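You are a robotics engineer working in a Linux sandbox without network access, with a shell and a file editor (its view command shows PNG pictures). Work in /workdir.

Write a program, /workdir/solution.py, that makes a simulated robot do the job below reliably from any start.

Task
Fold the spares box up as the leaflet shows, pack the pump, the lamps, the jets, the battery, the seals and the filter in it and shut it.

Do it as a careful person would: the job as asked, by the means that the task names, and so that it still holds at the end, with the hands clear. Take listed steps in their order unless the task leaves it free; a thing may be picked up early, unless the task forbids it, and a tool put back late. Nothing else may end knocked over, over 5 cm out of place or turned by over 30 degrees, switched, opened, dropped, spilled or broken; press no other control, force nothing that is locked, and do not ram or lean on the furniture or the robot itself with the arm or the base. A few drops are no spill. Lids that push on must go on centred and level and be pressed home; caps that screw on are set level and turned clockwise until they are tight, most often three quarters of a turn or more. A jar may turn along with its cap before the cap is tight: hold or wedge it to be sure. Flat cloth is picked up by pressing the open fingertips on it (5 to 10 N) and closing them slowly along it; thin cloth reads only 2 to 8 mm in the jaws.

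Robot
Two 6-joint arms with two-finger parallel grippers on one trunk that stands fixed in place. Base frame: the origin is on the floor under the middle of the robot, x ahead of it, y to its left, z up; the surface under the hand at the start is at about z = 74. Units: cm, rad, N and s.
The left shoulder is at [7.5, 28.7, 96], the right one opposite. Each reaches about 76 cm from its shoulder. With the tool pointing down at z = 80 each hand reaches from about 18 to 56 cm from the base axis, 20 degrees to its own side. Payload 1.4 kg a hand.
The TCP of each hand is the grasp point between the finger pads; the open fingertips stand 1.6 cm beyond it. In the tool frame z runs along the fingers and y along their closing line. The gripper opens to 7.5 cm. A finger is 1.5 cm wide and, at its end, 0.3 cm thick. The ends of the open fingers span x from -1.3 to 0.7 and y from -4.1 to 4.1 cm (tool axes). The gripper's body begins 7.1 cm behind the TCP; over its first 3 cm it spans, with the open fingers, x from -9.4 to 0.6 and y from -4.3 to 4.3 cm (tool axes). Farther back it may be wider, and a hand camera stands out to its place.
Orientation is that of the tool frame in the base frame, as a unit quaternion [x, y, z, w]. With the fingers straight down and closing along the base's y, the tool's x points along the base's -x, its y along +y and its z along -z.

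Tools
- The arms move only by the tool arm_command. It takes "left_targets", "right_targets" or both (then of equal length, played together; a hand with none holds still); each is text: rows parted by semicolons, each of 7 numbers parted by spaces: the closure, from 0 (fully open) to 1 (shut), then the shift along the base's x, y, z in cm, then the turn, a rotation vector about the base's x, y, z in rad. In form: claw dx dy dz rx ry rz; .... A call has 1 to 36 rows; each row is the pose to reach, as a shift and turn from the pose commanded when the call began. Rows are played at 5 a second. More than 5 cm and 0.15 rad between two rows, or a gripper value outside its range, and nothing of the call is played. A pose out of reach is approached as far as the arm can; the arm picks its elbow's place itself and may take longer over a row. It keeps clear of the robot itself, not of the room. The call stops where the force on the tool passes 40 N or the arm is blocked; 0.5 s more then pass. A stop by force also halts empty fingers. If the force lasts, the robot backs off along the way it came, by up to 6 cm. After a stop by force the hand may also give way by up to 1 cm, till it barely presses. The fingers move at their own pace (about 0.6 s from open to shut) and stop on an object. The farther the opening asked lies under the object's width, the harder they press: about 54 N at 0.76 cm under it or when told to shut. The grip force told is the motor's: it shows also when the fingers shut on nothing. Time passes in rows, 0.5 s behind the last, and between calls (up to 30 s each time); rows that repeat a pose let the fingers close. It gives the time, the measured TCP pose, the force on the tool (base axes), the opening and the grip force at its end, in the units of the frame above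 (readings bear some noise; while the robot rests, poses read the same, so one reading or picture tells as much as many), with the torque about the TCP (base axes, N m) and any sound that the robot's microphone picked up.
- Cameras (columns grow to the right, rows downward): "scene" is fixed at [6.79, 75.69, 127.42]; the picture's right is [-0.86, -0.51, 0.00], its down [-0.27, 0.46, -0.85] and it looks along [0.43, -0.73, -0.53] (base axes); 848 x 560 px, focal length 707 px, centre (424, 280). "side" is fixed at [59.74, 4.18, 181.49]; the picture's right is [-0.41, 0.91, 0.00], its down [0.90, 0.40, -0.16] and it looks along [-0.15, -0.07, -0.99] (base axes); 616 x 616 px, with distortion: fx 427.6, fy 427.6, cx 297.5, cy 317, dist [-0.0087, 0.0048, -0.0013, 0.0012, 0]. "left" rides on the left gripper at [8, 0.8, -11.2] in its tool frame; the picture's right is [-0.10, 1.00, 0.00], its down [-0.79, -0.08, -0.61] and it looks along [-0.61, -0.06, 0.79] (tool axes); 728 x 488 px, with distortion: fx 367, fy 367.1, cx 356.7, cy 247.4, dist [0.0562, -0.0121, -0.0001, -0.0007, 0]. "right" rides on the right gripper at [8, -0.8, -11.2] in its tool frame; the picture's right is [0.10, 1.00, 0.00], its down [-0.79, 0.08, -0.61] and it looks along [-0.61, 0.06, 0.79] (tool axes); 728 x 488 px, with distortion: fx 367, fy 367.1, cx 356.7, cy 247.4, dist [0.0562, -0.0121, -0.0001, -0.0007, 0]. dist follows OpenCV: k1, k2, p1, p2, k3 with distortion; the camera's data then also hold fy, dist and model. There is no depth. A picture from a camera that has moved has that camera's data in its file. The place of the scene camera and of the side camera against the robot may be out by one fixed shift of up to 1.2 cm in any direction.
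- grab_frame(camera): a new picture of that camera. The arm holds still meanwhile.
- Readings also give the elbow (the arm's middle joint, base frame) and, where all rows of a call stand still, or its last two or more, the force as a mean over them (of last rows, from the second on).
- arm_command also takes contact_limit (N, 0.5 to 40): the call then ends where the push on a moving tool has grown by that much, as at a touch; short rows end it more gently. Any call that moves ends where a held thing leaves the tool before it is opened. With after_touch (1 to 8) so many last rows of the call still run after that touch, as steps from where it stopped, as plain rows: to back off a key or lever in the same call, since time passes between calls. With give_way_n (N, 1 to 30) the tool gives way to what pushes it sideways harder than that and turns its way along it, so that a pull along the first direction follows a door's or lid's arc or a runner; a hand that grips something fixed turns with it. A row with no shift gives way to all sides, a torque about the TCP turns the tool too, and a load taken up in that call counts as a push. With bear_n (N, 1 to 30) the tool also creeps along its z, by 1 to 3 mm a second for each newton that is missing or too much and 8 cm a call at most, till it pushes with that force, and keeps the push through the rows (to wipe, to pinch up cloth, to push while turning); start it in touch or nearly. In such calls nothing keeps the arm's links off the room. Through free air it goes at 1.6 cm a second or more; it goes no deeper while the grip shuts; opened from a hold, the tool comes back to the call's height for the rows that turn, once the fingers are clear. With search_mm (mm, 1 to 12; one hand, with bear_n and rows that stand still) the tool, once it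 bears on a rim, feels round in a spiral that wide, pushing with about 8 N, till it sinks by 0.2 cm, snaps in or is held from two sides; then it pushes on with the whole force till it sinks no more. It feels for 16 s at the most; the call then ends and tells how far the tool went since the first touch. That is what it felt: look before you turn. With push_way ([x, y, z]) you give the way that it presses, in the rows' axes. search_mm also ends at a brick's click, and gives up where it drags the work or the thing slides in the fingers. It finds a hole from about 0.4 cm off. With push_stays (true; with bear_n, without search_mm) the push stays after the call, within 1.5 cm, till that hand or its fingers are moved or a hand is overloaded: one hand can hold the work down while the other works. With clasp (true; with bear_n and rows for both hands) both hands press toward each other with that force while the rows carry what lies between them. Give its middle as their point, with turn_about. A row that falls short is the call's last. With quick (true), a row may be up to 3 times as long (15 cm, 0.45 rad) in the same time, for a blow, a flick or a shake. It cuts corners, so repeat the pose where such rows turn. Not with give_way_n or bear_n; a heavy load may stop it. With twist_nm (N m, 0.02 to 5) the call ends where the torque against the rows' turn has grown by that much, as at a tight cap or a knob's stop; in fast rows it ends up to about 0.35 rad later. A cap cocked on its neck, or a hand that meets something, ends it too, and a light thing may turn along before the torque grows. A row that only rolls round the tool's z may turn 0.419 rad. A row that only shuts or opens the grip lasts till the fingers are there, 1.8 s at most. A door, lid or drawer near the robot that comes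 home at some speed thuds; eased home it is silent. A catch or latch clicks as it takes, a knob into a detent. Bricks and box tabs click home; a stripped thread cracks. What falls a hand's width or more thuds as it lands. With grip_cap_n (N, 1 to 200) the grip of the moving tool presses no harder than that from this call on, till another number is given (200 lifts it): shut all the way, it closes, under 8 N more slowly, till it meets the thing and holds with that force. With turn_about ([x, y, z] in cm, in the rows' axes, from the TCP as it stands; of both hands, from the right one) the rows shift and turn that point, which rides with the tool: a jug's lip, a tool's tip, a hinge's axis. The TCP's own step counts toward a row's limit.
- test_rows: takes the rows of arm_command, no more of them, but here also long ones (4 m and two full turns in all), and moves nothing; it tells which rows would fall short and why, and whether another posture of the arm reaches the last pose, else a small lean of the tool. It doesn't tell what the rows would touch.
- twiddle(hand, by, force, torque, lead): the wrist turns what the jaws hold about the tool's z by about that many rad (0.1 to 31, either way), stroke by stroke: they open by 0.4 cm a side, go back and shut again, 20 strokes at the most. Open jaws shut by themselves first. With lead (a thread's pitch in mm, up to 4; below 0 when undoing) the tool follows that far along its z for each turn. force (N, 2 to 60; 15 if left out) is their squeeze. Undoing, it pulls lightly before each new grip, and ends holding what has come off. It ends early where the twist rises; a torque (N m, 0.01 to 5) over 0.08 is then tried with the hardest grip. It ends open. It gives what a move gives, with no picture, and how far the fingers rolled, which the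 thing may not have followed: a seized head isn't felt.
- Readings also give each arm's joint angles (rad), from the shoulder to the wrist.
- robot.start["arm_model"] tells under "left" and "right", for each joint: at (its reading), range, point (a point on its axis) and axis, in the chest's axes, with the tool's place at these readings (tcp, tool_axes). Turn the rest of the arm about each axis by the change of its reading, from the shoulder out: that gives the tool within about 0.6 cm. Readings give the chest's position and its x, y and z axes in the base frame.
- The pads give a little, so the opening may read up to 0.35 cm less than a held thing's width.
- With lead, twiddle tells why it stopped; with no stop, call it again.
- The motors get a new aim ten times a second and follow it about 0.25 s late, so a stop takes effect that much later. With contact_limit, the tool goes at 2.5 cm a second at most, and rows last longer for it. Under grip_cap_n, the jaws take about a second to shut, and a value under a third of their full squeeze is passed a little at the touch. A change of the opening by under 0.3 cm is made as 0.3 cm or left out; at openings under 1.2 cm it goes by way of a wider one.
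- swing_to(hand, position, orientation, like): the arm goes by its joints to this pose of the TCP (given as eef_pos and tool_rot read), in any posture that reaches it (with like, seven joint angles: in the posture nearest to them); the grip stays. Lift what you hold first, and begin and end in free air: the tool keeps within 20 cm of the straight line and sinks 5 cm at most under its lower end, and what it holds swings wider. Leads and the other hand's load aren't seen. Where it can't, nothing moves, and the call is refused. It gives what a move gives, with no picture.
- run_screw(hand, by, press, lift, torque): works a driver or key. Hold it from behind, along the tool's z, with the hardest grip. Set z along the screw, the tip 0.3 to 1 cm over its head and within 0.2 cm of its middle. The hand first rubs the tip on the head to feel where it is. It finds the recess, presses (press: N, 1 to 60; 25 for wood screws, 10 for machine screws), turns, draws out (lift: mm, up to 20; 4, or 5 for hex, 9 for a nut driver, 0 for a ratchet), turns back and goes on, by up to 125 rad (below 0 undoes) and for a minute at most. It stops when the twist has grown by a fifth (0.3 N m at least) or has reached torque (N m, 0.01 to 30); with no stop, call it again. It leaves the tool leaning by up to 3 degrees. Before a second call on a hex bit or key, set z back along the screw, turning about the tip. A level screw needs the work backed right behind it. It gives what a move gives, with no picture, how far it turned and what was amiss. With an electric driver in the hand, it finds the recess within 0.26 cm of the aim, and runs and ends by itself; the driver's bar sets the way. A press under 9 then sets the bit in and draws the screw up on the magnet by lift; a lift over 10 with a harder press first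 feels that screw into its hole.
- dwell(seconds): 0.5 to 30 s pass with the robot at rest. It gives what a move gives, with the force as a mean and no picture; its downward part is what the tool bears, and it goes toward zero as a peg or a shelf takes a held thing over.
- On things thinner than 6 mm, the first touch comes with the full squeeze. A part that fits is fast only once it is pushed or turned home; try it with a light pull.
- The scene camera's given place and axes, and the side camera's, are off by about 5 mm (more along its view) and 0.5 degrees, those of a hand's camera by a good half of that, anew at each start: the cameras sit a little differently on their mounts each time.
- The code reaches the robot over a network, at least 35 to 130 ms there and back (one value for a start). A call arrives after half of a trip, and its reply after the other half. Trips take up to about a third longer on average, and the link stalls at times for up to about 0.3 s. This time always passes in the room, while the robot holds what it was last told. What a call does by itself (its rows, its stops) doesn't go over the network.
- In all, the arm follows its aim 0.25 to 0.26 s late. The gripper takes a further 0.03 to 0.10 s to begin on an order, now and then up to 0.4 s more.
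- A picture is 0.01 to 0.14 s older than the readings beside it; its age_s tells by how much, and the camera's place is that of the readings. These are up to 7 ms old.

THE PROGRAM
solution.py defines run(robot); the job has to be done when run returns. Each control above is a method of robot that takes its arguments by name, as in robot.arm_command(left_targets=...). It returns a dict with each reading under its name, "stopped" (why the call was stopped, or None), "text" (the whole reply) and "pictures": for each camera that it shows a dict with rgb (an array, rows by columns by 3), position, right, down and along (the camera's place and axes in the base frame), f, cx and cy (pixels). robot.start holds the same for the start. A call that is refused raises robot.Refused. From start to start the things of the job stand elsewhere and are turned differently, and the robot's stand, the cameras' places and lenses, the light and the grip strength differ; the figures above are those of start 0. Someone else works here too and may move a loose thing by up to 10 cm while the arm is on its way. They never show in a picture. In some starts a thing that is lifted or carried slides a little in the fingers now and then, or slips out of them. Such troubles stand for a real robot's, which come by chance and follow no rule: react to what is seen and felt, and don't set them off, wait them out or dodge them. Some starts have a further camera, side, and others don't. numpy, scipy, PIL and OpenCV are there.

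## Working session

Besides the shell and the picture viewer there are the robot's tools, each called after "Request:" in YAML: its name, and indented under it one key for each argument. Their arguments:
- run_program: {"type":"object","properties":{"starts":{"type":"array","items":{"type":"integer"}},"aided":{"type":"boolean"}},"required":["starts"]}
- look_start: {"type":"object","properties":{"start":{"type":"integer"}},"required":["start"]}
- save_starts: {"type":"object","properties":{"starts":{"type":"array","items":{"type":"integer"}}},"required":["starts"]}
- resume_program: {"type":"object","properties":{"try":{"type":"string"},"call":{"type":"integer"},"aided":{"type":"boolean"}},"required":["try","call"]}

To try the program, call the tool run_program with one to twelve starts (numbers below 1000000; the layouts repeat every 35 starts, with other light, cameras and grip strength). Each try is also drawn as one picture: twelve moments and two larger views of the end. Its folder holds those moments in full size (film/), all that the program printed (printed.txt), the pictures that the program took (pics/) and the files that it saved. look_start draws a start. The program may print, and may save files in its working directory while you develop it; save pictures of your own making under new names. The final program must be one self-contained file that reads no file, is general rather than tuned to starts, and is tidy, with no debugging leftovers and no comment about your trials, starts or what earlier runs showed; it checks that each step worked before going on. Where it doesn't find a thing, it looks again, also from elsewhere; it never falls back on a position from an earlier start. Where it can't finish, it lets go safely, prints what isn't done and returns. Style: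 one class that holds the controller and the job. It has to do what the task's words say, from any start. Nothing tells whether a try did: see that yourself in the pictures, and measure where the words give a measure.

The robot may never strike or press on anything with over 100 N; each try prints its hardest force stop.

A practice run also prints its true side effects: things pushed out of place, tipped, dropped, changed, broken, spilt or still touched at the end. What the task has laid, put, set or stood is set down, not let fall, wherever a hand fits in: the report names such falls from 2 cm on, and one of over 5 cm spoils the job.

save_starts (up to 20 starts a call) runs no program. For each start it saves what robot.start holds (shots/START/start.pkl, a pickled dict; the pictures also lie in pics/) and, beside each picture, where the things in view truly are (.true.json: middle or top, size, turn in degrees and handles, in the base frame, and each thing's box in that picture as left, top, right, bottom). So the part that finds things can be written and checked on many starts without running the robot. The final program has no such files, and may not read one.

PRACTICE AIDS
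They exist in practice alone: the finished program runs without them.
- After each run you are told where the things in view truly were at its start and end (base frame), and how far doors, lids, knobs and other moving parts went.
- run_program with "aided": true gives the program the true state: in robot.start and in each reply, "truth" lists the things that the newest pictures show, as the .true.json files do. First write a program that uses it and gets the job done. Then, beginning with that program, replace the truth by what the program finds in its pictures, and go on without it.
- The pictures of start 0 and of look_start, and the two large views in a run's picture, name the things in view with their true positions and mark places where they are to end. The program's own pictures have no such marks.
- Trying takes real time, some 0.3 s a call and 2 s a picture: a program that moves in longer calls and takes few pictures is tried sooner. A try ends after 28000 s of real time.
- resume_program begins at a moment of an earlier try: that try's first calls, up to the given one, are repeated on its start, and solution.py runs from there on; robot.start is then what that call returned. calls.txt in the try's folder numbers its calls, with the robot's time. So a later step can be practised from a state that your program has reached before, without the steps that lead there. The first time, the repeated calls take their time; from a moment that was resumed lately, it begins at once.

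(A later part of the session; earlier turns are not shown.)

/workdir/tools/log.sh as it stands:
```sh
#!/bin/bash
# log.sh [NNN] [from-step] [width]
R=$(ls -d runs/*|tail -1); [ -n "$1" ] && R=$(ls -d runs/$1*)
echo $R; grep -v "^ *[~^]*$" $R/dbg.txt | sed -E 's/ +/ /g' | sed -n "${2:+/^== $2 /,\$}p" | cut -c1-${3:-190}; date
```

```bash
cd /workdir; tools/log.sh "" "" 150| head -70
```

```text
runs/088_start10
== 6 the front wall with its top and the inner wall call 348 t 0
 348 t=0 tilt
 350 look r (37.9,0.5,-7) sh 0.86/305 dr 0.1,-0.2,-0.1 err -0.1,-0.3,-0.5 B-=-0(-9) 
 358 look r (37.9,0.3,-8) sh 0.82/310 dr 0.1,-0.1,-0.0 err -0.2,-0.3,0.2 front=16(17) top=2(1) inner=2(0) B-=-1(-9) 
 360 t=555 roll_front
 362 look l (37.9,0.4,-8) sh 0.87/289 dr -0.1,-0.0,-0.1 err -0.2,-0.2,0.3 B-=-0(-9) 
 368 look r (37.9,0.3,-8) sh 0.86/297 dr 0.0,-0.0,0.1 err -0.2,-0.3,0.3 front=16(17) top=1(1) inner=1(0) B-=-0(-9) 
 ! stopped 379 squeeze_front<fold_front<exp stopped in row 1 (right hand): the held thing left the tool; the commanded pose is now the measured one
 380 squeeze_front:1469 r 0.1,-6.4,0.8 lag 0.0,0.0,0.0 F -0,-0,0 w 3.02 | F-=90 S-=90 B-=-9 front=89 top=97 inner=59 F+=90
 ! stopped 381 squeeze_front<fold_front<exp stopped in row 1 (right hand): the held thing left the tool; the commanded pose is now the measured one
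 382 squeeze_front:1469 r 0.0,-6.9,1.2 lag 0.0,0.0,0.0 F 0,-0,-1 w 2.16 | F-=90 S-=90 B-=-9 front=89 top=72 inner=101 F+=90
 384 squeeze_front:1469 r 0.1,-6.9,1.2 lag -0.1,-0.6,-0.1 F -0,1,0 w 1.56 | F-=90 S-=90 B-=-9 front=89 top=72 inner=101 F+=90
 386 squeeze_front:1470 r 0.1,-7.1,1.2 lag -0.1,-0.7,-0.1 F 0,1,-1 w 1.43 | F-=90 S-=90 B-=-9 front=89 top=71 inner=102 F+=90
 389 squeeze_front:1472 r 0.2,-7.2,0.7 lag -0.2,-0.6,-0.4 F -0,-1,9 w 1.43 | F-=90 S-=90 B-=-9 front=89 top=71 inner=103 F+=90
 390 look r (38.7,-2.4,-7) sh 0.63/136 dr 0.1,0.1,0.0 err 0.3,-0.9,1.1 front=90(78) top=18(34) inner=18(91) back=-2(6) S-=85(90) B-=-2(-9) 
 392 t=597 roll_front
 ! 393 right hand out of reach, approached as far as the arm can: row 12 (row 12: joint 4 at its end (1 is at the shoulder); short by 0.5 cm and 0.0 r
 394 look l (38.7,-2.9,-10) sh 0.79/247 dr 0.0,0.1,-0.2 err -0.2,-0.3,0.4 inner=18(60) 
 400 look r (38.6,-2.8,-10) sh 0.86/258 dr 0.1,-0.2,0.1 err -0.3,-0.2,0.3 front=52 top=45(43) inner=54(60) 
 403 look r (38.7,-2.8,-10) sh 0.89/266 dr 0.1,-0.3,0.1 err -0.2,-0.2,0.4 front=51(51) top=47(43) inner=53(60) 
 ! stopped 411 roll_front<fold_front<exp stopped in row 2 (right hand): the held thing left the tool; the commanded pose is now the measured one
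 415 squeeze_front:1469 r -0.1,-6.6,0.9 lag 0.1,-0.2,0.2 F -0,0,-1 w 3.3 | F-=89 S-=89 B-=-8 front=87 top=35 inner=113 F+=89
 ! stopped 416 squeeze_front<fold_front<exp stopped in row 1 (right hand): the held thing left the tool; the commanded pose is now the measured one
 417 squeeze_front:1469 r -0.1,-7.3,0.7 lag 0.0,0.0,0.0 F -0,1,0 w 2.08 | F-=90 S-=89 B-=-8 front=89 top=55 inner=111 F+=90
 419 squeeze_front:1469 r -0.1,-7.4,0.8 lag 0.1,-0.1,0.3 F -0,1,-0 w 1.51 | F-=90 S-=89 B-=-8 front=90 top=60 inner=113 F+=90
 421 squeeze_front:1470 r -0.2,-7.7,0.8 lag 0.2,-0.1,0.3 F 2,1,1 w 0.86 | F-=90 S-=89 B-=-8 front=90 top=65 inner=115 F+=90
 424 squeeze_front:1472 r 0.0,-7.8,0.5 lag -0.0,0.0,-0.2 F -1,-0,12 w 0.86 | F-=90 S-=89 B-=-8 front=90 top=66 inner=114 F+=90
 425 look r (40.0,-5.8,-9) sh 0.59/129 dr 0.0,-0.0,0.0 err 0.8,-1.5,1.2 front=90(76) top=17(43) inner=17(79) back=-3(7) F+=93(89) S-=82(92) B-=-7(-13)
 427 t=634 roll_front
 427 t=634 carry
 429 look r (40.2,-5.6,-9) sh 0.76/257 dr 0.1,-0.2,0.1 err -0.2,-0.2,0.3 front=97(51) top=22(27) inner=22(64) F+=92(87) 
 436 look r (39.4,5.7,-5) sh 0.70/226 dr 0.2,-0.1,-0.1 err -0.1,-0.3,-0.2 front=96(15) top=22(33) inner=22(60) F+=92(87) F-=90(82) 
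 438 t=648 carry
 441 look r (39.4,5.7,-5) sh 0.73/229 dr 0.1,-0.0,-0.2 err -0.1,-0.3,-0.2 front=95(15) top=22(33) inner=22(60) F+=91(87) F-=90(82) 
 443 t=655 carry
 446 look r (39.4,5.7,-5) sh 0.75/232 dr 0.1,-0.1,-0.2 err -0.1,-0.3,-0.2 front=95(15) top=22(33) inner=22(60) F-=90(82) 
 448 t=660 carry
 451 look r (39.4,5.7,-5) sh 0.73/230 dr 0.2,-0.2,-0.1 err -0.1,-0.3,-0.2 front=95(15) top=22(33) inner=22(60) F-=89(82) 
 453 t=665 carry
 456 look r (39.4,5.7,-5) sh 0.74/233 dr 0.2,-0.2,-0.1 err -0.1,-0.3,-0.2 front=95(15) top=22(33) inner=22(60) F-=89(82) 
 458 t=670 carry
 461 look r (39.4,5.8,-5) sh 0.74/226 dr 0.2,-0.2,-0.1 err -0.1,-0.2,-0.2 front=95(15) top=22(33) inner=22(60) F-=89(82) 
 self.roll_front()
 File "solution.py", line 1899, in logged
 return getattr(SparesBoxJob, name)(s, *a, **k)
 File "solution.py", line 1458, in roll_front
 outside, closure, path = self.prepare("right", "front", self.front_entry, lambda: self.hold_flat(-3, 5, 18), "front")
 File "solution.py", line 1207, in prepare
 self.bring(work)
 File "solution.py", line 1116, in bring
 raise Unfinished("the box doesn't get to where it can be worked on")
<run_path>.Unfinished: the box doesn't get to where it can be worked on
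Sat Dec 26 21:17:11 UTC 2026
```

```bash
cd /workdir; grep -n "self.look(\|unsure" src/*.py | grep -v z_dev
```

```text
src/c_see.py:248:    def track(self, views, unsure):
src/c_see.py:249:        """Fit the box to new views. unsure names the creases that have just been worked."""
src/c_see.py:257:        sure = ~CARRIES[:, [CREASES.index(name) for name in unsure]].any(1)
src/c_see.py:271:        for name in unsure:
src/c_see.py:273:        return fit(result["box"], {**folds, **loose}, (18, 10, 5, 3) if len(loose) > len(unsure) else (10, 5, 3), loose, None)
src/c_see.py:275:    def look(self, hand, *unsure):
src/c_see.py:282:            fit = self.track(views, unsure)
src/e_fold.py:57:            self.look("right")
src/e_fold.py:83:        self.look("right")
src/e_fold.py:120:        self.look("right")
src/e_fold.py:122:    def prepare(self, hand, work, plan, hold=None, *unsure):
src/e_fold.py:136:            self.look(hand, *unsure)
src/e_fold.py:148:                self.look(hand)
src/e_fold.py:219:        self.look(hand, name)
src/e_fold.py:245:        self.look(hand, name)
src/e_fold.py:261:        self.look(hand, name)
src/e_fold.py:320:            self.look(hand, name)
src/e_fold.py:341:        self.look("right", "front")
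src/e_fold.py:393:        self.look("right", "front")
src/e_fold.py:414:                self.look("right", "front")
src/e_fold.py:458:        self.look("left", "back", "flap")
src/e_fold.py:507:            self.look("left", "back")
src/e_fold.py:532:        self.look("right")
src/e_fold.py:554:            self.look("left", "back")
src/e_fold.py:557:            self.look("left", "flap")
src/f_pack.py:124:            self.look(hand)
src/f_pack.py:157:            seen = self.note_cartons(self.look("right")[:1])
```

```bash
cd /workdir; ls; wc -l src/*
```

```text
dbg.txt
exp
old
pics
runs
shots
solution.py
src
start0
tmp
tools
   291 src/a_head.py
   283 src/b_arm.py
   384 src/c_see.py
   123 src/d_things.py
   558 src/e_fold.py
   166 src/f_pack.py
    44 src/g_job.py
   151 src/z_dev.py
  2000 total
```

```bash
cd /workdir; cat src/e_fold.py
```

```text
    # ---------------------------------------------------------------- placing and holding the box

    def hinge(self, name, along, **folds):
        """A crease's frame: x leads out over the flat panel, y along the crease, z off the parent."""
        parent, point, axis, _ = PANELS[name]
        axis, up = np.array([*axis, 0.0]), np.array([0, 0, 1.0])
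        origin = np.array([*point, CARD / 2]) + along * abs(axis)
        return panel_frames(self.box, {**self.folds, **folds})[parent] @ pose(origin, np.c_[np.cross(up, axis), -axis, up])

    def edge(self, name, hinge, along):
        """Where a flap's free edge is in a crease's frame."""
        _, point, axis, outline = PANELS[name]
        outward = np.array([-axis[1], axis[0]])
        length = ((np.array(outline) - point) @ outward).max()
        place = (*(point + length * outward + along * np.abs(axis)), CARD / 2)
        return apply(inverse(hinge) @ panel_frames(self.box, self.folds)[name], place)

    def station(self, work):
        """Where the box is to stand for a piece of work: within reach, and with the place of work on the table."""
        inset, nearest, farthest = STATIONS[work]
        return pose((np.clip(self.table[0] + inset, nearest, farthest), 0, TABLE), rot("z", -5))

    def bring(self, work):
        for _ in range(6):
            goal = self.station(work)
            if (abs(gap(self.box, goal)[[0, 1, 5]]) < (1.8, 3.0, 0.11)).all():
                return
            if self.folds["front"] > 80:
                self.carry(["front"], 0, goal)
            elif max(self.folds["side", 1], self.folds["side", -1]) > 65:
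                self.carry([("side", side) for side in (-1, 1) if self.folds["side", side] > 65], -2, goal)
            else:
                self.slide(goal)
        raise Unfinished("the box doesn't get to where it can be worked on")

    def end_grips(self, hand, boxes):
        """Poses, for each pose of the blank, in which shut fingertips stand on the table at one of its ends."""
        def grip(box, x, lean):
            return box @ pose((x, y, 0), rot("y", -lean) @ DOWN, TIP + (0.6, 0, 0.1))

        y, limit = (33.5, 7) if hand == "left" else (-19.45, 3)
        for x in np.array([0, -0.5, 0.5, -1, 1]) * limit:
            leans = [next((lean for lean in (10, 20, 30, 39, 46) if self.reaches(hand, grip(box, x, lean))
                           and self.reaches(hand, shifted(grip(box, x, lean), box[:3, 1] * np.sign(y) * 2))), None)
                     for box in (boxes[0], boxes[-1])]
            if all(leans) and apply(boxes[0], (x, y, 0))[0] > self.table[0] + 2.5:
                return [grip(box, x, lean) for box, lean in zip(boxes, np.linspace(*leans, len(boxes)))]
        raise Unfinished(f"the {hand} hand can't reach the end of the blank")

    def slide(self, goal):
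        """Clasp the flat blank by its two ends and slide it to goal."""
        for _ in range(4):
            first = self.box
            for hand, way in (("left", 1), ("right", -1)):
                self.travel(hand, self.above(hand, shifted(self.end_grips(hand, [self.box])[0], way * 1.5 * self.box[:3, 1]), 5), 0.97)
            self.look("right")
            if np.linalg.norm(gap(self.box, first) * (1, 1, 1, 0, 0, 30)) < 2:
                break
        count = 8 + int(np.linalg.norm(gap(goal, self.box) * (1, 1, 1, 0, 0, 30)))
        boxes = [blend(self.box, goal, share) for share in np.linspace(0, 1, count)]
        down, along, away = {}, {}, {}
        for hand, way in (("left", 1), ("right", -1)):
            grips = self.end_grips(hand, boxes)
            outside = shifted(grips[0], way * 1.5 * self.box[:3, 1])
            drag = np.clip(gap(grips[-1], grips[0])[:3], -2, 2)
            down[hand] = [self.above(hand, outside, 1.5), shifted(outside, (0, 0, -0.2))]
            along[hand] = [(shifted(grip, (0, 0, -0.2)), (0, 0, -1.5) - way * 5 * box[:3, 1] + drag * (k > 0))
                           for k, (grip, box) in enumerate(zip(grips, boxes))]
            clear = shifted(grips[-1], way * 1.0 * goal[:3, 1])
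            away[hand] = [clear, self.above(hand, clear, 8)]
        self.move_both(down, step=1.5)
        self.move_both({hand: path[:1] for hand, path in along.items()}, step=1.0)
        self.move_both({hand: path[1:] for hand, path in along.items()})
        for _ in range(2):
            short = {hand: gap(along[hand][-1][0], self.real(hand))[:3] @ goal[:3, 0] for hand in HANDS}
            if max(map(abs, short.values())) > 0.6:
                self.move_both({hand: [(shifted(self.aim(hand), short[hand] * goal[:3, 0]), self.push[hand])] for hand in HANDS}, step=1)
        self.move_both(away, step=2)
        self.box = goal
        self.park("left")
        self.travel("right", self.overlook("right", 12), 0)
        self.look("right")

    def gripping(self, hinge, grip, angle, reach):
        """The pose of a hand that pinches a flap from its free edge, the fingertips so far from the crease."""
        return hinge @ pose((0, 0, 0), rot("y", 90 - angle)) @ pose((0, 0, reach), grip, TIP)

    def wall_grip(self, names, along, moves):
        """A pose from which the right hand can pinch one of these standing walls and follow the box's moves."""
        for lean in LEANS:
            for name in names:
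                for flip in (1, -1):
                    hinge = self.hinge(name, along) @ pose((-0.35 * (name == "front"), 0, 0))
                    grip = self.gripping(hinge, across(flip, lean), 90, 2.3)
                    if all(self.reaches("right", move @ grip) for move in moves):
                        return grip
        raise Unfinished("the right hand can't reach a wall")

    def pinch(self, hand, grip):
        """Come down astride a wall and shut the fingers on it; tells whether they hold it."""
        self.travel(hand, self.above(hand, grip, 4.5), 0.25, grip)
        self.move(hand, 1, grip_cap_n=200)
        return 0.08 < self.width(hand) < 1.4

    def release(self, hand, grip):
        self.move(hand, grip, 0.35, grip, grip, grip, self.above(hand, grip, 7))

    def carry(self, names, along, goal):
        """Slide the box to goal by one of its walls."""
        def plan():
            return self.wall_grip(names, along, [blend(self.box, goal, share) @ inverse(self.box) for share in (0, 0.5, 1)]),

        grip, = self.prepare("right", None, plan)
        if self.pinch("right", grip):
            grip, self.box = goal @ inverse(self.box) @ grip, goal
            self.move("right", grip, step=2)
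            self.settle("right", grip, 0.5, (1, 1, 0))
        self.release("right", self.aim("right"))
        self.look("right")

    def prepare(self, hand, work, plan, hold=None, *unsure):
        """Have the box at its station, held if need be, and a hand over the first pose of a plan made on a fresh look."""
        for attempt in range(6):
            if work:
                self.bring(work)
            if hold:
                hold()
            else:
                self.park(OTHER[hand])
            result = plan()
            over = self.above(hand, result[0], 7)
            if self.watcher == hand and np.linalg.norm(gap(self.aim(hand), over) * np.repeat((1, 10 * (attempt < 2)), 3)) < 6.5:
                return result
            self.travel(hand, over, min(self.closure[hand], 0.3))
            self.look(hand, *unsure)
        raise Unfinished("the box doesn't stay in its place")

    def pin(self, hand, spot, force):
        """Pin the box to the table with shut fingers; spot is their pose and force their push, in the box frame."""
        for _ in range(4):
            miss = abs(apply(inverse(self.box) @ self.real(hand), TIP) - apply(spot, TIP))
            if (miss < (2, 1.2, 0.8)).all() and self.push[hand].any():
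                return
            if (miss > (2, 0.5, 0.6)).any():
                self.park(OTHER[hand])
                self.travel(hand, self.above(hand, self.box @ spot, 4), 0.97)
                self.look(hand)
                self.travel(hand, self.above(hand, self.box @ spot, 1.2), 0.97)
                self.settle(hand, self.above(hand, self.box @ spot, 1.2))
            self.move(hand, self.box @ shifted(spot, (0, 0, -0.3)), (self.box @ spot, self.box[:3, :3] @ force), step=1.2)
        raise Unfinished("the box can't be held")

    def hold_flat(self, x, y, force):
        """Hold the blank down with the left hand at a place that lies on the table."""
        place = (max(x, self.table[0] + 4 - self.box[0, 3]), y, CARD)
        turn = self.bearing("left", apply(self.box, place)) - heading(self.box)
        self.pin("left", pose(place, rot("z", turn) @ rot("y", -25) @ DOWN, TIP + (0.6, 0, 0.1)), (0, 0, -force))

    def hold_wall(self, force=14):
        """Hold the box down by its front wall with the right hand, which leans out of the way."""
        self.pin("right", pose((0, -7.7, 5.62), rot("x", 45) @ DOWN, TIP + (0, -0.3, 0.1)), (0, 2, -force))

    # ---------------------------------------------------------------- the sides, the wings and the ears

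    def straddle(self, hinge, grip, foot, roll, width, press=0.0, lift=0.0):
        """The pose and push of a hand whose inner fingertip stands on a flap's parent, foot from the crease."""
        inward = np.array([0, -np.sign(grip[0, 1]) * width / 2, 0])
        target = hinge @ pose((-foot, 0, CARD / 2), rot("y", -roll) @ grip, TIP + inward)
        arm, down = target[:3, :3] @ inward, -hinge[:3, 2]
        return target, np.r_[(press - lift) * down, np.cross(arm, (press + lift) * down)]

    def farthest(self, hand, stance, first, last, lean_cost):
        """The grip across a crease with which a hand's stance gets farthest from first toward last, and how far."""
        def fits(grip, angle):
            return self.reaches(hand, stance(grip, angle))

        best = (-np.inf, None, None)
        for lean in LEANS:
            for grip in (across(1, lean), across(-1, lean)):
                if last - lean_cost * lean > best[0] and fits(grip, first):
                    angles = np.arange(last, max(first, best[0] + lean_cost * lean), -2)
                    angle = next((angle for angle in angles if fits(grip, angle) and fits(grip, (first + angle) / 2)), None)
                    best = best if angle is None else (angle - lean_cost * lean, grip, angle)
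        if best[1] is None:
            raise Unfinished(f"the {hand} hand can't reach the crease")
        return stance(best[1], first), *best[1:]

    def best_straddle(self, hand, hinge, foot, width, first, last):
        return self.farthest(hand, lambda grip, roll: self.straddle(hinge, grip, foot, roll, width)[0], first, last, 0.6)

    def land(self, hand, stance, width, height):
        """Set the fingertips down on the work from a little above it."""
        self.travel(hand, shifted(stance[0], (0, 0, height)), 1 - width / OPENING)
        self.settle(hand, shifted(stance[0], (0, 0, height)), axes=(1, 1, 0))
        aimed = shifted(stance[0], (apply(self.aim(hand), TIP) - apply(stance[0], TIP)) * (1, 1, 0))
        self.move(hand, shifted(aimed, (0, 0, -0.5)), (aimed, stance[1]), step=1.2)

    def pry(self, hand, name, along, work):
        """Raise a low flap: squeeze it between its crease and its free edge, and roll the hand."""
        def plan():
            hinge = self.hinge(name, along)
            edge = self.edge(name, hinge, along)
            return *self.best_straddle(hand, hinge, 0.3, edge[0], -3.3, 46), hinge, edge

        def at(*stance):
            return self.straddle(hinge, grip, 0.3, *stance)

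        _, grip, roll, hinge, edge = self.prepare(hand, work, plan)
        wide = edge[0] + 1.2
        self.land(hand, at(-3.3, wide, 18, -6), wide, 2 + edge[2])
        self.move(hand, 1, at(-3.3, edge[0], 18, -6), step=1, grip_cap_n=14)
        self.rest(0.6)
        span = self.width(hand)
        if span > edge[0] - 1.2 and not self.move(hand, at(0, span, 22), at(5, span, 25, 3), at(roll, span, 23, 3), step=1):
            self.rest(2.5)
        self.move(hand, 1 - wide / OPENING, at(roll / 2, wide, 6), at(0, wide)[0], self.above(hand, at(0, wide)[0], 7))
        self.folds[name] += 18
        self.look(hand, name)

    def crease(self, hand, name, along, work, top=160):
        """Fold a half raised flap over to top: the inner fingertip stands on the parent while the fingers close."""
        def plan():
            hinge = self.hinge(name, along)
            edge = self.edge(name, hinge, along)
            foot = min(5.2, 6.9 - edge[0])
            return *self.best_straddle(hand, hinge, foot, 5, 0, 38), hinge, edge, foot

        def at(*stance):
            return self.straddle(hinge, grip, foot, *stance)

        _, grip, roll, hinge, edge, foot = self.prepare(hand, work, plan)
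        span = foot + max(edge[0], 0.3)
        wide, last = min(OPENING, span + 1.2), foot * np.sin(np.radians(top)) / np.sin(np.radians(top - roll))
        self.land(hand, at(0, wide, 12), wide, 1.5 + edge[2])
        path = [1 - span / OPENING, at(0, span, 16)]
        for share in np.linspace(0, 1, 11)[1:]:
            width = span + share * (last - span)
            path += [1 - width / OPENING, at(roll * share ** 0.7, width, 16 - 3 * share, -6 * share)]
        self.move(hand, *path, step=1.0, grip_cap_n=200)
        self.rest(SETTING)
        wide = foot + 1.2
        self.move(hand, 1 - wide / OPENING, at(roll / 2, wide, 6), at(0, wide)[0], self.above(hand, at(0, wide)[0], 8))
        self.folds[name] = min(88, self.folds[name] + 30)
        self.look(hand, name)

    def bend(self, hand, name, along):
        """Pinch a standing side and swing it far over the floor, against its ears, which jam on the flat walls."""
        def plan():
            hinge = self.hinge(name, along)
            return *self.farthest(hand, lambda grip, angle: self.gripping(hinge, grip, angle, 2.6), 90, 150, 0.05), hinge

        upright, grip, top, hinge = self.prepare(hand, "far side", plan)
        arc = [self.gripping(hinge, grip, angle, 2.6) for angle in np.linspace(90, top, 5)]
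        if self.pinch(hand, shifted(upright, hinge[:3, 0] * 3.5 * np.cos(np.radians(self.folds[name])))):
            self.move(hand, *[(target, np.r_[0, 0, -1, -14 * k * hinge[:3, 1]]) for k, target in enumerate(arc)])
            self.rest(SETTING + 2)
            self.move(hand, *arc[-2::-1])
            self.folds.update({name: 85, ("front ear", name[1]): -9, ("back ear", name[1]): -9})
        self.release(hand, upright)
        self.look(hand, name)

    def raise_flap(self, name):
        """Work a side or a wing until it stands upright by itself."""
        hand, along = ("right", -4) if name[0] == "side" else ("left", 22.5)
        work, wanted = ("far " if name[1] > 0 else "near ") + name[0], 85 if name[0] == "side" else 87
        for _ in range(10):
            before = self.folds[name]
            if before < 33:
                self.pry(hand, name, along, work)
            elif before < 60 or name[0] == "wing":
< truncated lines 272-308 >
..., lambda: self.ear_swing(hand, name), hold)
            arc = [self.ear_grip(name, flip, angle) for angle in angles]
            self.travel(hand, self.above(hand, astride, 4), 0.3, astride)
            self.move(hand, 1, arc[0], 1, grip_cap_n=200)
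            if 0.08 < self.width(hand) < 0.7:
                self.move(hand, *arc[1:])
                self.rest(SETTING)
                self.folds[name] = SET * (angles[-1] - 12)
                arc = [self.ear_grip(name, flip, angle) for angle in np.linspace(max(angles[0], self.folds[name]), angles[-1], 5)]
                self.move(hand, *arc[-2::-1], 0.5, arc[0], arc[0], self.above(hand, arc[0], 7))
            else:
                self.release(hand, arc[0])
            self.look(hand, name)
            if self.folds[name] > 76:
                return
        raise Unfinished(f"a {name[0]} doesn't stay in")

    # ---------------------------------------------------------------- the front wall

    def tilt(self, top):
        """Pitch the box by a side, so that the table bends the flat front wall up."""
        def plan():
            crease = self.hinge("front", 0)
            swings = [crease @ pose((0, 0, 0), rot("y", angle)) @ inverse(crease) for angle in np.linspace(0, top, 5)]
            return self.wall_grip([("side", -1), ("side", 1)], -4, swings), swings

        grip, swings = self.prepare("right", "front", plan)
        if self.pinch("right", grip):
            self.move("right", *[(swing @ grip, (0, 0, -2)) for swing in swings[1:]], step=2)
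            self.rest(SETTING)
            self.move("right", *[swing @ grip for swing in swings[-2::-1]], step=2)
            self.folds["front"] = SET * (top - 10)
        self.release("right", grip)
        self.look("right", "front")

    def rolling(self, front, bend, width, force):
        """The pose and push of the right hand while its inner fingertip bears on the inner wall's outer face."""
        frame = panel_frames(self.box, {**self.folds, "front": front, "top": bend, "inner": bend})["inner"]
        turn = self.box[:3, :3] @ rot("x", np.interp(front + 2 * bend, (30, 90), (40, 22))) @ DOWN
        inward = np.array([0, width / 2 + 0.15, 0])
        push = force * spin(np.radians(np.interp(front + 2 * bend, (20, 70), (-35, 0))) * self.box[:3, 0]) @ frame[:3, 2]
        return pose(apply(frame, (0, -17.85, -0.15)), turn, TIP + inward), np.r_[push, np.cross(turn @ inward, push)]

    def astride(self, width, y, z, roll, force=0):
        """The closure, pose and push of the right hand across the front wall, its inner fingertip at y and z."""
        return 1 - width / OPENING, (self.box @ pose((0, y, z), rot("x", roll) @ DOWN, TIP + (0, width / 2, 0)), (0, 0, -force))

    def front_entry(self):
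        """Where the right hand starts toward the front wall, its closure, and its way up with the wall."""
        front, bend = self.folds["front"], (self.folds["top"] + self.folds["inner"]) / 2
        if bend > 38:
            # The strip is curled already: the outer finger lifts the wall itself.
            stages = [self.astride(6.5, -3.7 - 4.2 * np.cos(angle), 4.7 + max(0.5, 4.2 * np.sin(angle)), 45)[1]
                      for angle in np.radians(np.linspace(min(front, 80), 91, 6))]
            return shifted(stages[0][0], -2.5 * self.box[:3, 1]), 1 - 6.5 / OPENING, [*stages, *self.astride(5.3, -3.7, 6.7, 30)]
        touch = self.rolling(front, bend, 0.1, 0)[0]
        outside = shifted(touch, -2 * panel_frames(self.box, self.folds)["inner"][:3, 2])
        if front + 2 * bend < 90:
            edge = self.edge("inner", self.hinge("front", 0), 0)
            touch = pose(apply(self.hinge("front", 0), (edge[0] - 0.3, 0, max(0.5, edge[2] - 2.0))), touch[:3, :3], TIP)
            outside = shifted(touch, -2 * self.box[:3, 1])
        high, bent = max(front, 72), max(bend, 24)
        path = [touch] + [self.rolling(front + share * (high - front), bend + share * (bent - bend), 0.1, 2.5) for share in np.linspace(0, 1, 7)[1:]]
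        for share in np.linspace(0, 1, 5)[1:]:
            path += [1 - 6.5 * share / OPENING, self.rolling(high + (87 - high) * share, bent + 6 * share, 6.5 * share, 3)]
        return outside, 0.98, path + [self.rolling(86, max(angle, bent + 6), 6.5, 4) for angle in (40, 48, 56)]

    def roll_front(self):
        """Lift the front wall, and roll its top and the inner wall down over the ears."""
        outside, closure, path = self.prepare("right", "front", self.front_entry, lambda: self.hold_flat(-3, 5, 18), "front")
        self.travel("right", self.above("right", outside, 3), closure, outside)
        self.move("right", *path, step=0.8, grip_cap_n=200)
        stages = ((5.3, -3.7, 4.8, 15, 9), (5.0, -3.8, 3.8, 8, 11), (4.5, -4.1, 2.8, 3, 11), (4.0, -4.5, 1.8, 0, 9), (3.9, -4.6, 1.0, 0, 5))
        for stage in (*stages, stages[-1][:4]):
            self.move("right", *self.astride(*stage), step=1.5)
        self.folds.update(front=88, top=85, inner=85)

    def squeeze_front(self):
        """Squeeze the inner wall against the front wall, at last so lightly that its tabs can drop into their slots."""
        for width in (3, 2.2, 1.6):
            self.move("right", *self.astride(width, width - 8.3, 1.1, 0), step=1.5, grip_cap_n=200)
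        self.move("right", 1, self.astride(0.9, -7.35, 1.1, 0)[1], grip_cap_n=9)
        self.rest(1.5)
        self.move("right", self.astride(0.9, -7.35, 0.3, 0, 8)[1], step=0.8)
        self.release("right", self.astride(0.9, -7.35, 0.8, 0)[1][0])
        self.look("right", "front")

    def fold_front(self):
        def closed():
            return self.folds["front"] > 82 and self.folds["top"] + self.folds["inner"] > 160

        clicks = self.clicks
        for attempt in range(7):
            if self.folds["front"] + self.folds["top"] / 2 < 10:
                self.tilt(36 + 4 * min(attempt, 2))
                continue
            if closed():
                self.travel("right", self.astride(3.9, -5.8, 7.5, 0)[1][0], *self.astride(3.9, -5.8, 1.1, 0))
            else:
                self.roll_front()
            self.squeeze_front()
            if closed():
                self.folds.update(front=90, top=85, inner=95)
                self.pin("right", pose((0, -7.6, 5.65), rot("z", 90) @ DOWN, TIP), (0, 0, -20))
                self.rest(2)
                self.move("right", self.aim("right"), self.above("right", self.aim("right"), 7))
                self.look("right", "front")
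                if closed() and (self.clicks >= clicks + 2 or attempt > 3):
                    self.folds.update(front=90, top=85, inner=95)
                    return
        raise Unfinished("the inner wall's tabs don't catch")

    # ---------------------------------------------------------------- the lid

    def lift_lid(self):
        """Pinch the lid's flap, fold it, and lift the lid by it so far that the back wall stays off the table."""
        def lifting(grip, back, flap, force=0):
            hinge = self.hinge("flap", 0, back=back, lid=0)
            return self.gripping(hinge, grip, flap, 0.5), force * hinge[:3, 2]

        def plan():
            grips = [across(flip, lean) for lean in LEANS[:4] for flip in (1, -1)]
            counts = [next((k for k, stage in enumerate(stages) if not self.reaches("left", lifting(grip, *stage)[0])), len(stages))
                      for grip in grips]
            if max(counts) < 6:
                raise Unfinished("the left hand can't lift the lid")
            grip = grips[np.argmax(counts)]
            return lifting(grip, self.folds["back"], 90)[0], grip, stages[1:max(counts)]

        def at(*stance):
            return self.straddle(hinge, grip, 0, *stance)

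        stages = [(0, 106, 0), (0, 100, 0), (10, 92, 0.5), (20, 85, 1), (30, 77, 1.2), (40, 70, 1.3), (50, 65, 1.4), (60, 62, 1.5), (70, 62, 1.5)]
        _, grip, stages = self.prepare("left", "lid", plan, self.hold_wall)
        hinge = self.hinge("flap", 0, back=0, lid=0)
        edge = self.edge("flap", self.hinge("flap", 0), 0)
        wide = edge[0] + 1.1
        self.land("left", at(0, wide, 14, -4), wide, 2 + edge[2] + self.hinge("flap", 0)[2, 3] - TABLE)
        path = [entry for width in np.linspace(wide, 0.3, 7)[1:] for entry in (1 - width / OPENING, at(0, width, 14, -4))]
        self.move("left", *path, 1, at(0, 0.3, 8), step=1, grip_cap_n=30)
        self.rest(0.6)
        if 0.08 < self.width("left") < 0.7:
            self.move("left", at(16, 0.3, 6), step=1.5)
            self.rest(SETTING)
            self.move("left", *[lifting(grip, *stage) for stage in stages], step=2.5)
            self.rest(3)
            self.move("left", *[lifting(grip, *stage) for stage in stages[-2:3:-1]], lifting(grip, 28, 62)[0], step=2.5)
            self.folds.update(back=23, lid=0, flap=59)
        there = self.aim("left")
        self.move("left", 0.5, there, there, there @ pose((0, 0, -6)), step=2.5)
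        self.look("left", "back", "flap")

    def fold_flap(self):
        """Give the lid's flap a fold that leaves it springy: it holds the lid by pressing on the inner wall."""
        for _ in range(8):
            if self.folds["flap"] < 28:
                self.pry("left", "flap", 0, "lid")
            else:
                self.lift_lid()
                if self.folds["flap"] > 45 and self.folds["back"] + self.folds["lid"] > 13:
                    return
        raise Unfinished("the lid's flap doesn't stay up")

    def nudging(self, back, lid, reach, width, normal=0.0, along=0.0, centre=None, slack=0.0):
        """The closure, pose and push of the left hand on the lid's outside, its upper fingertip reach from the hinge."""
        frame, total = panel_frames(self.box, {**self.folds, "back": back, "lid": lid})["lid"], back + lid
        place = apply(frame, (0, 28.85, 0)) - (15.4 - reach) * self.box[:3, :3] @ rot("x", max(57, total))[:, 1]
        place -= 7.6 * np.radians(slack) * frame[:3, 2]
        corner = (0, -width / 2 - np.interp(total, (120, 135), (0.3, 0.15)), 0.1)
        target = pose(place, self.box[:3, :3] @ rot("x", -min(45, 180 - total + slack)) @ DOWN, TIP + corner)
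        force = normal * frame[:3, 2] + along * frame[:3, 1]
        arm = (place if centre is None else apply(frame, (0, 13.46 + centre, 0))) - apply(target, TIP)
        return 1 - width / OPENING, (target, np.r_[force, np.cross(arm, force)])

    def push_back_up(self):
        """Get the left hand behind the lid and push until the back wall stands; gives the way back."""
        def plan():
            touch = self.nudging(self.folds["back"], self.folds["lid"], 12.8, 0.2)[1][0]
            outside = shifted(touch, self.box[:3, :3] @ (0, 4.5, -0.5))
            return shifted(outside, (0, 0, 3)), outside, touch

        _, outside, touch = self.prepare("left", "lid", plan, self.hold_wall)
        stages = [(32, 5, 12.8, 0.2, 1.5), (45, 8, 12.8, 2, 1.5), (60, 8, 12.8, 4, 1.6), (75, 8, 11.5, 6, 1.8, -1), (88, 8, 9, 7.3, 2, -1)]
        stages = [(back, max(lid, self.folds["lid"]), *rest) for back, lid, *rest in stages if back > min(self.folds["back"] + 3, 80)]
        self.move("left", 0.97, self.above("left", outside, 5), outside, grip_cap_n=200)
        self.move("left", touch, step=1.5)
        self.move("left", *[entry for stage in stages for entry in self.nudging(*stage)], step=2.5)

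    def raise_back(self):
        for _ in range(3):
            self.push_back_up()
            lid = self.folds["lid"]
            self.move("left", *self.nudging(90, max(lid, 11), 9, 7.3, 2.5))
            self.rest(SETTING)
            closure, (last, _) = self.nudging(48, lid, 12.8, 0.2)
            away = shifted(last, self.box[:3, :3] @ (0, 3.5, -0.5))
            self.move("left", *self.nudging(75, lid, 11.5, 5), *self.nudging(60, lid, 12.8, 2), closure, last, away,
                      self.above("left", away, 9), step=2.5)
            self.folds["back"] = 50
            self.look("left", "back")
            if self.folds["back"] > 35:
                return
        raise Unfinished("the back wall doesn't stay up")

    def tucking(self, back, lid, flap, normal=0.0, off=0.0):
        """The pose and push of the right hand's shut fingers on the flap's outside, near its free edge."""
        frame = panel_frames(self.box, {**self.folds, "back": back, "lid": lid, "flap": flap})["flap"]
        corner = (0, np.interp(back + lid + flap, (215, 240), (-0.2, 0.4)), 0.1)
        target = pose(apply(frame, (0, 32.26, -off)), self.box[:3, :3] @ rot("x", 42) @ DOWN, TIP + corner)
        return target, normal * frame[:3, 2] + 0.6 * np.sign(normal) * frame[:3, 1]

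    def lower_lid(self):
        """Bring the lid down with the left hand while the right guides the flap in behind the inner wall."""
        def aside(target, *shift):
            return shifted(target, self.box[:3, :3] @ shift)

        self.push_back_up()
        stages = [(lid, 9, 7.3, normal) for lid, normal in ((20, 2.5), (32, 2.7), (45, 3)) if lid > self.folds["lid"]]
        self.move("left", *[entry for stage in stages for entry in self.nudging(90, *stage)],
                  *self.nudging(90, max(52, self.folds["lid"] + 3), 9, 7.3, 10, -3, 2.2), step=1.3)
        self.move("right", self.aim("right"), aside(self.aim("right"), 0, -5, 2), step=2)
        self.move("left", *self.nudging(90, 64, 9, 7.3, 12, -3, 2), step=1)
        self.move("left", *self.nudging(90, 64, 9, 7.3, 7, -1, 2), step=1)
        self.folds.update(back=90, lid=63)
        self.look("right")
        angles = [self.folds[name] for name in ("back", "lid", "flap")]
        near = self.tucking(*angles, off=2)[0]
        self.move("right", aside(near, 0, -3, 0), near, step=2)
        self.settle("right", near)
        self.move("right", self.tucking(*angles)[0], step=1)
        for lid, flap, normal in ((64, 72, 5), (65, 88, 5), (67, 106, 6), (72, 106, 7), (77, 104, 8), (80, 100, 8)):
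            push = 0.086 * (flap - 59)
            self.move_both({"left": self.nudging(90, lid, 9, 7.3, normal, 0.3 * push, 1.5, 3),
                            "right": [self.tucking(90, lid, flap, push)]}, step=1)
        off = aside(self.aim("right"), 0, -1.2, 0.6)
        self.move_both({"left": self.nudging(90, 82, 9, 7.3, 10, 0, 4), "right": [off, aside(off, 0, -4, 4)]}, step=1)
        self.move("left", *self.nudging(90, 90, 9, 7.3, 16, 0, 8), step=1)
        self.rest(SETTING)
        shut = self.nudging(90, 90, 9, 7.3)[1][0]
        self.move("left", shut, shifted(shut, (0, 0, 4)), self.above("left", aside(shut, 0, 5, 0), 16), step=2)
        self.folds.update(back=85, lid=88, flap=80)

    def shut_lid(self):
        for _ in range(4):
            self.lower_lid()
            self.park("right")
            self.look("left", "back")
            if self.folds["back"] > 78 and self.folds["back"] + self.folds["lid"] > 170:
                return
            self.look("left", "flap")
        raise Unfinished("the lid doesn't stay shut")
```

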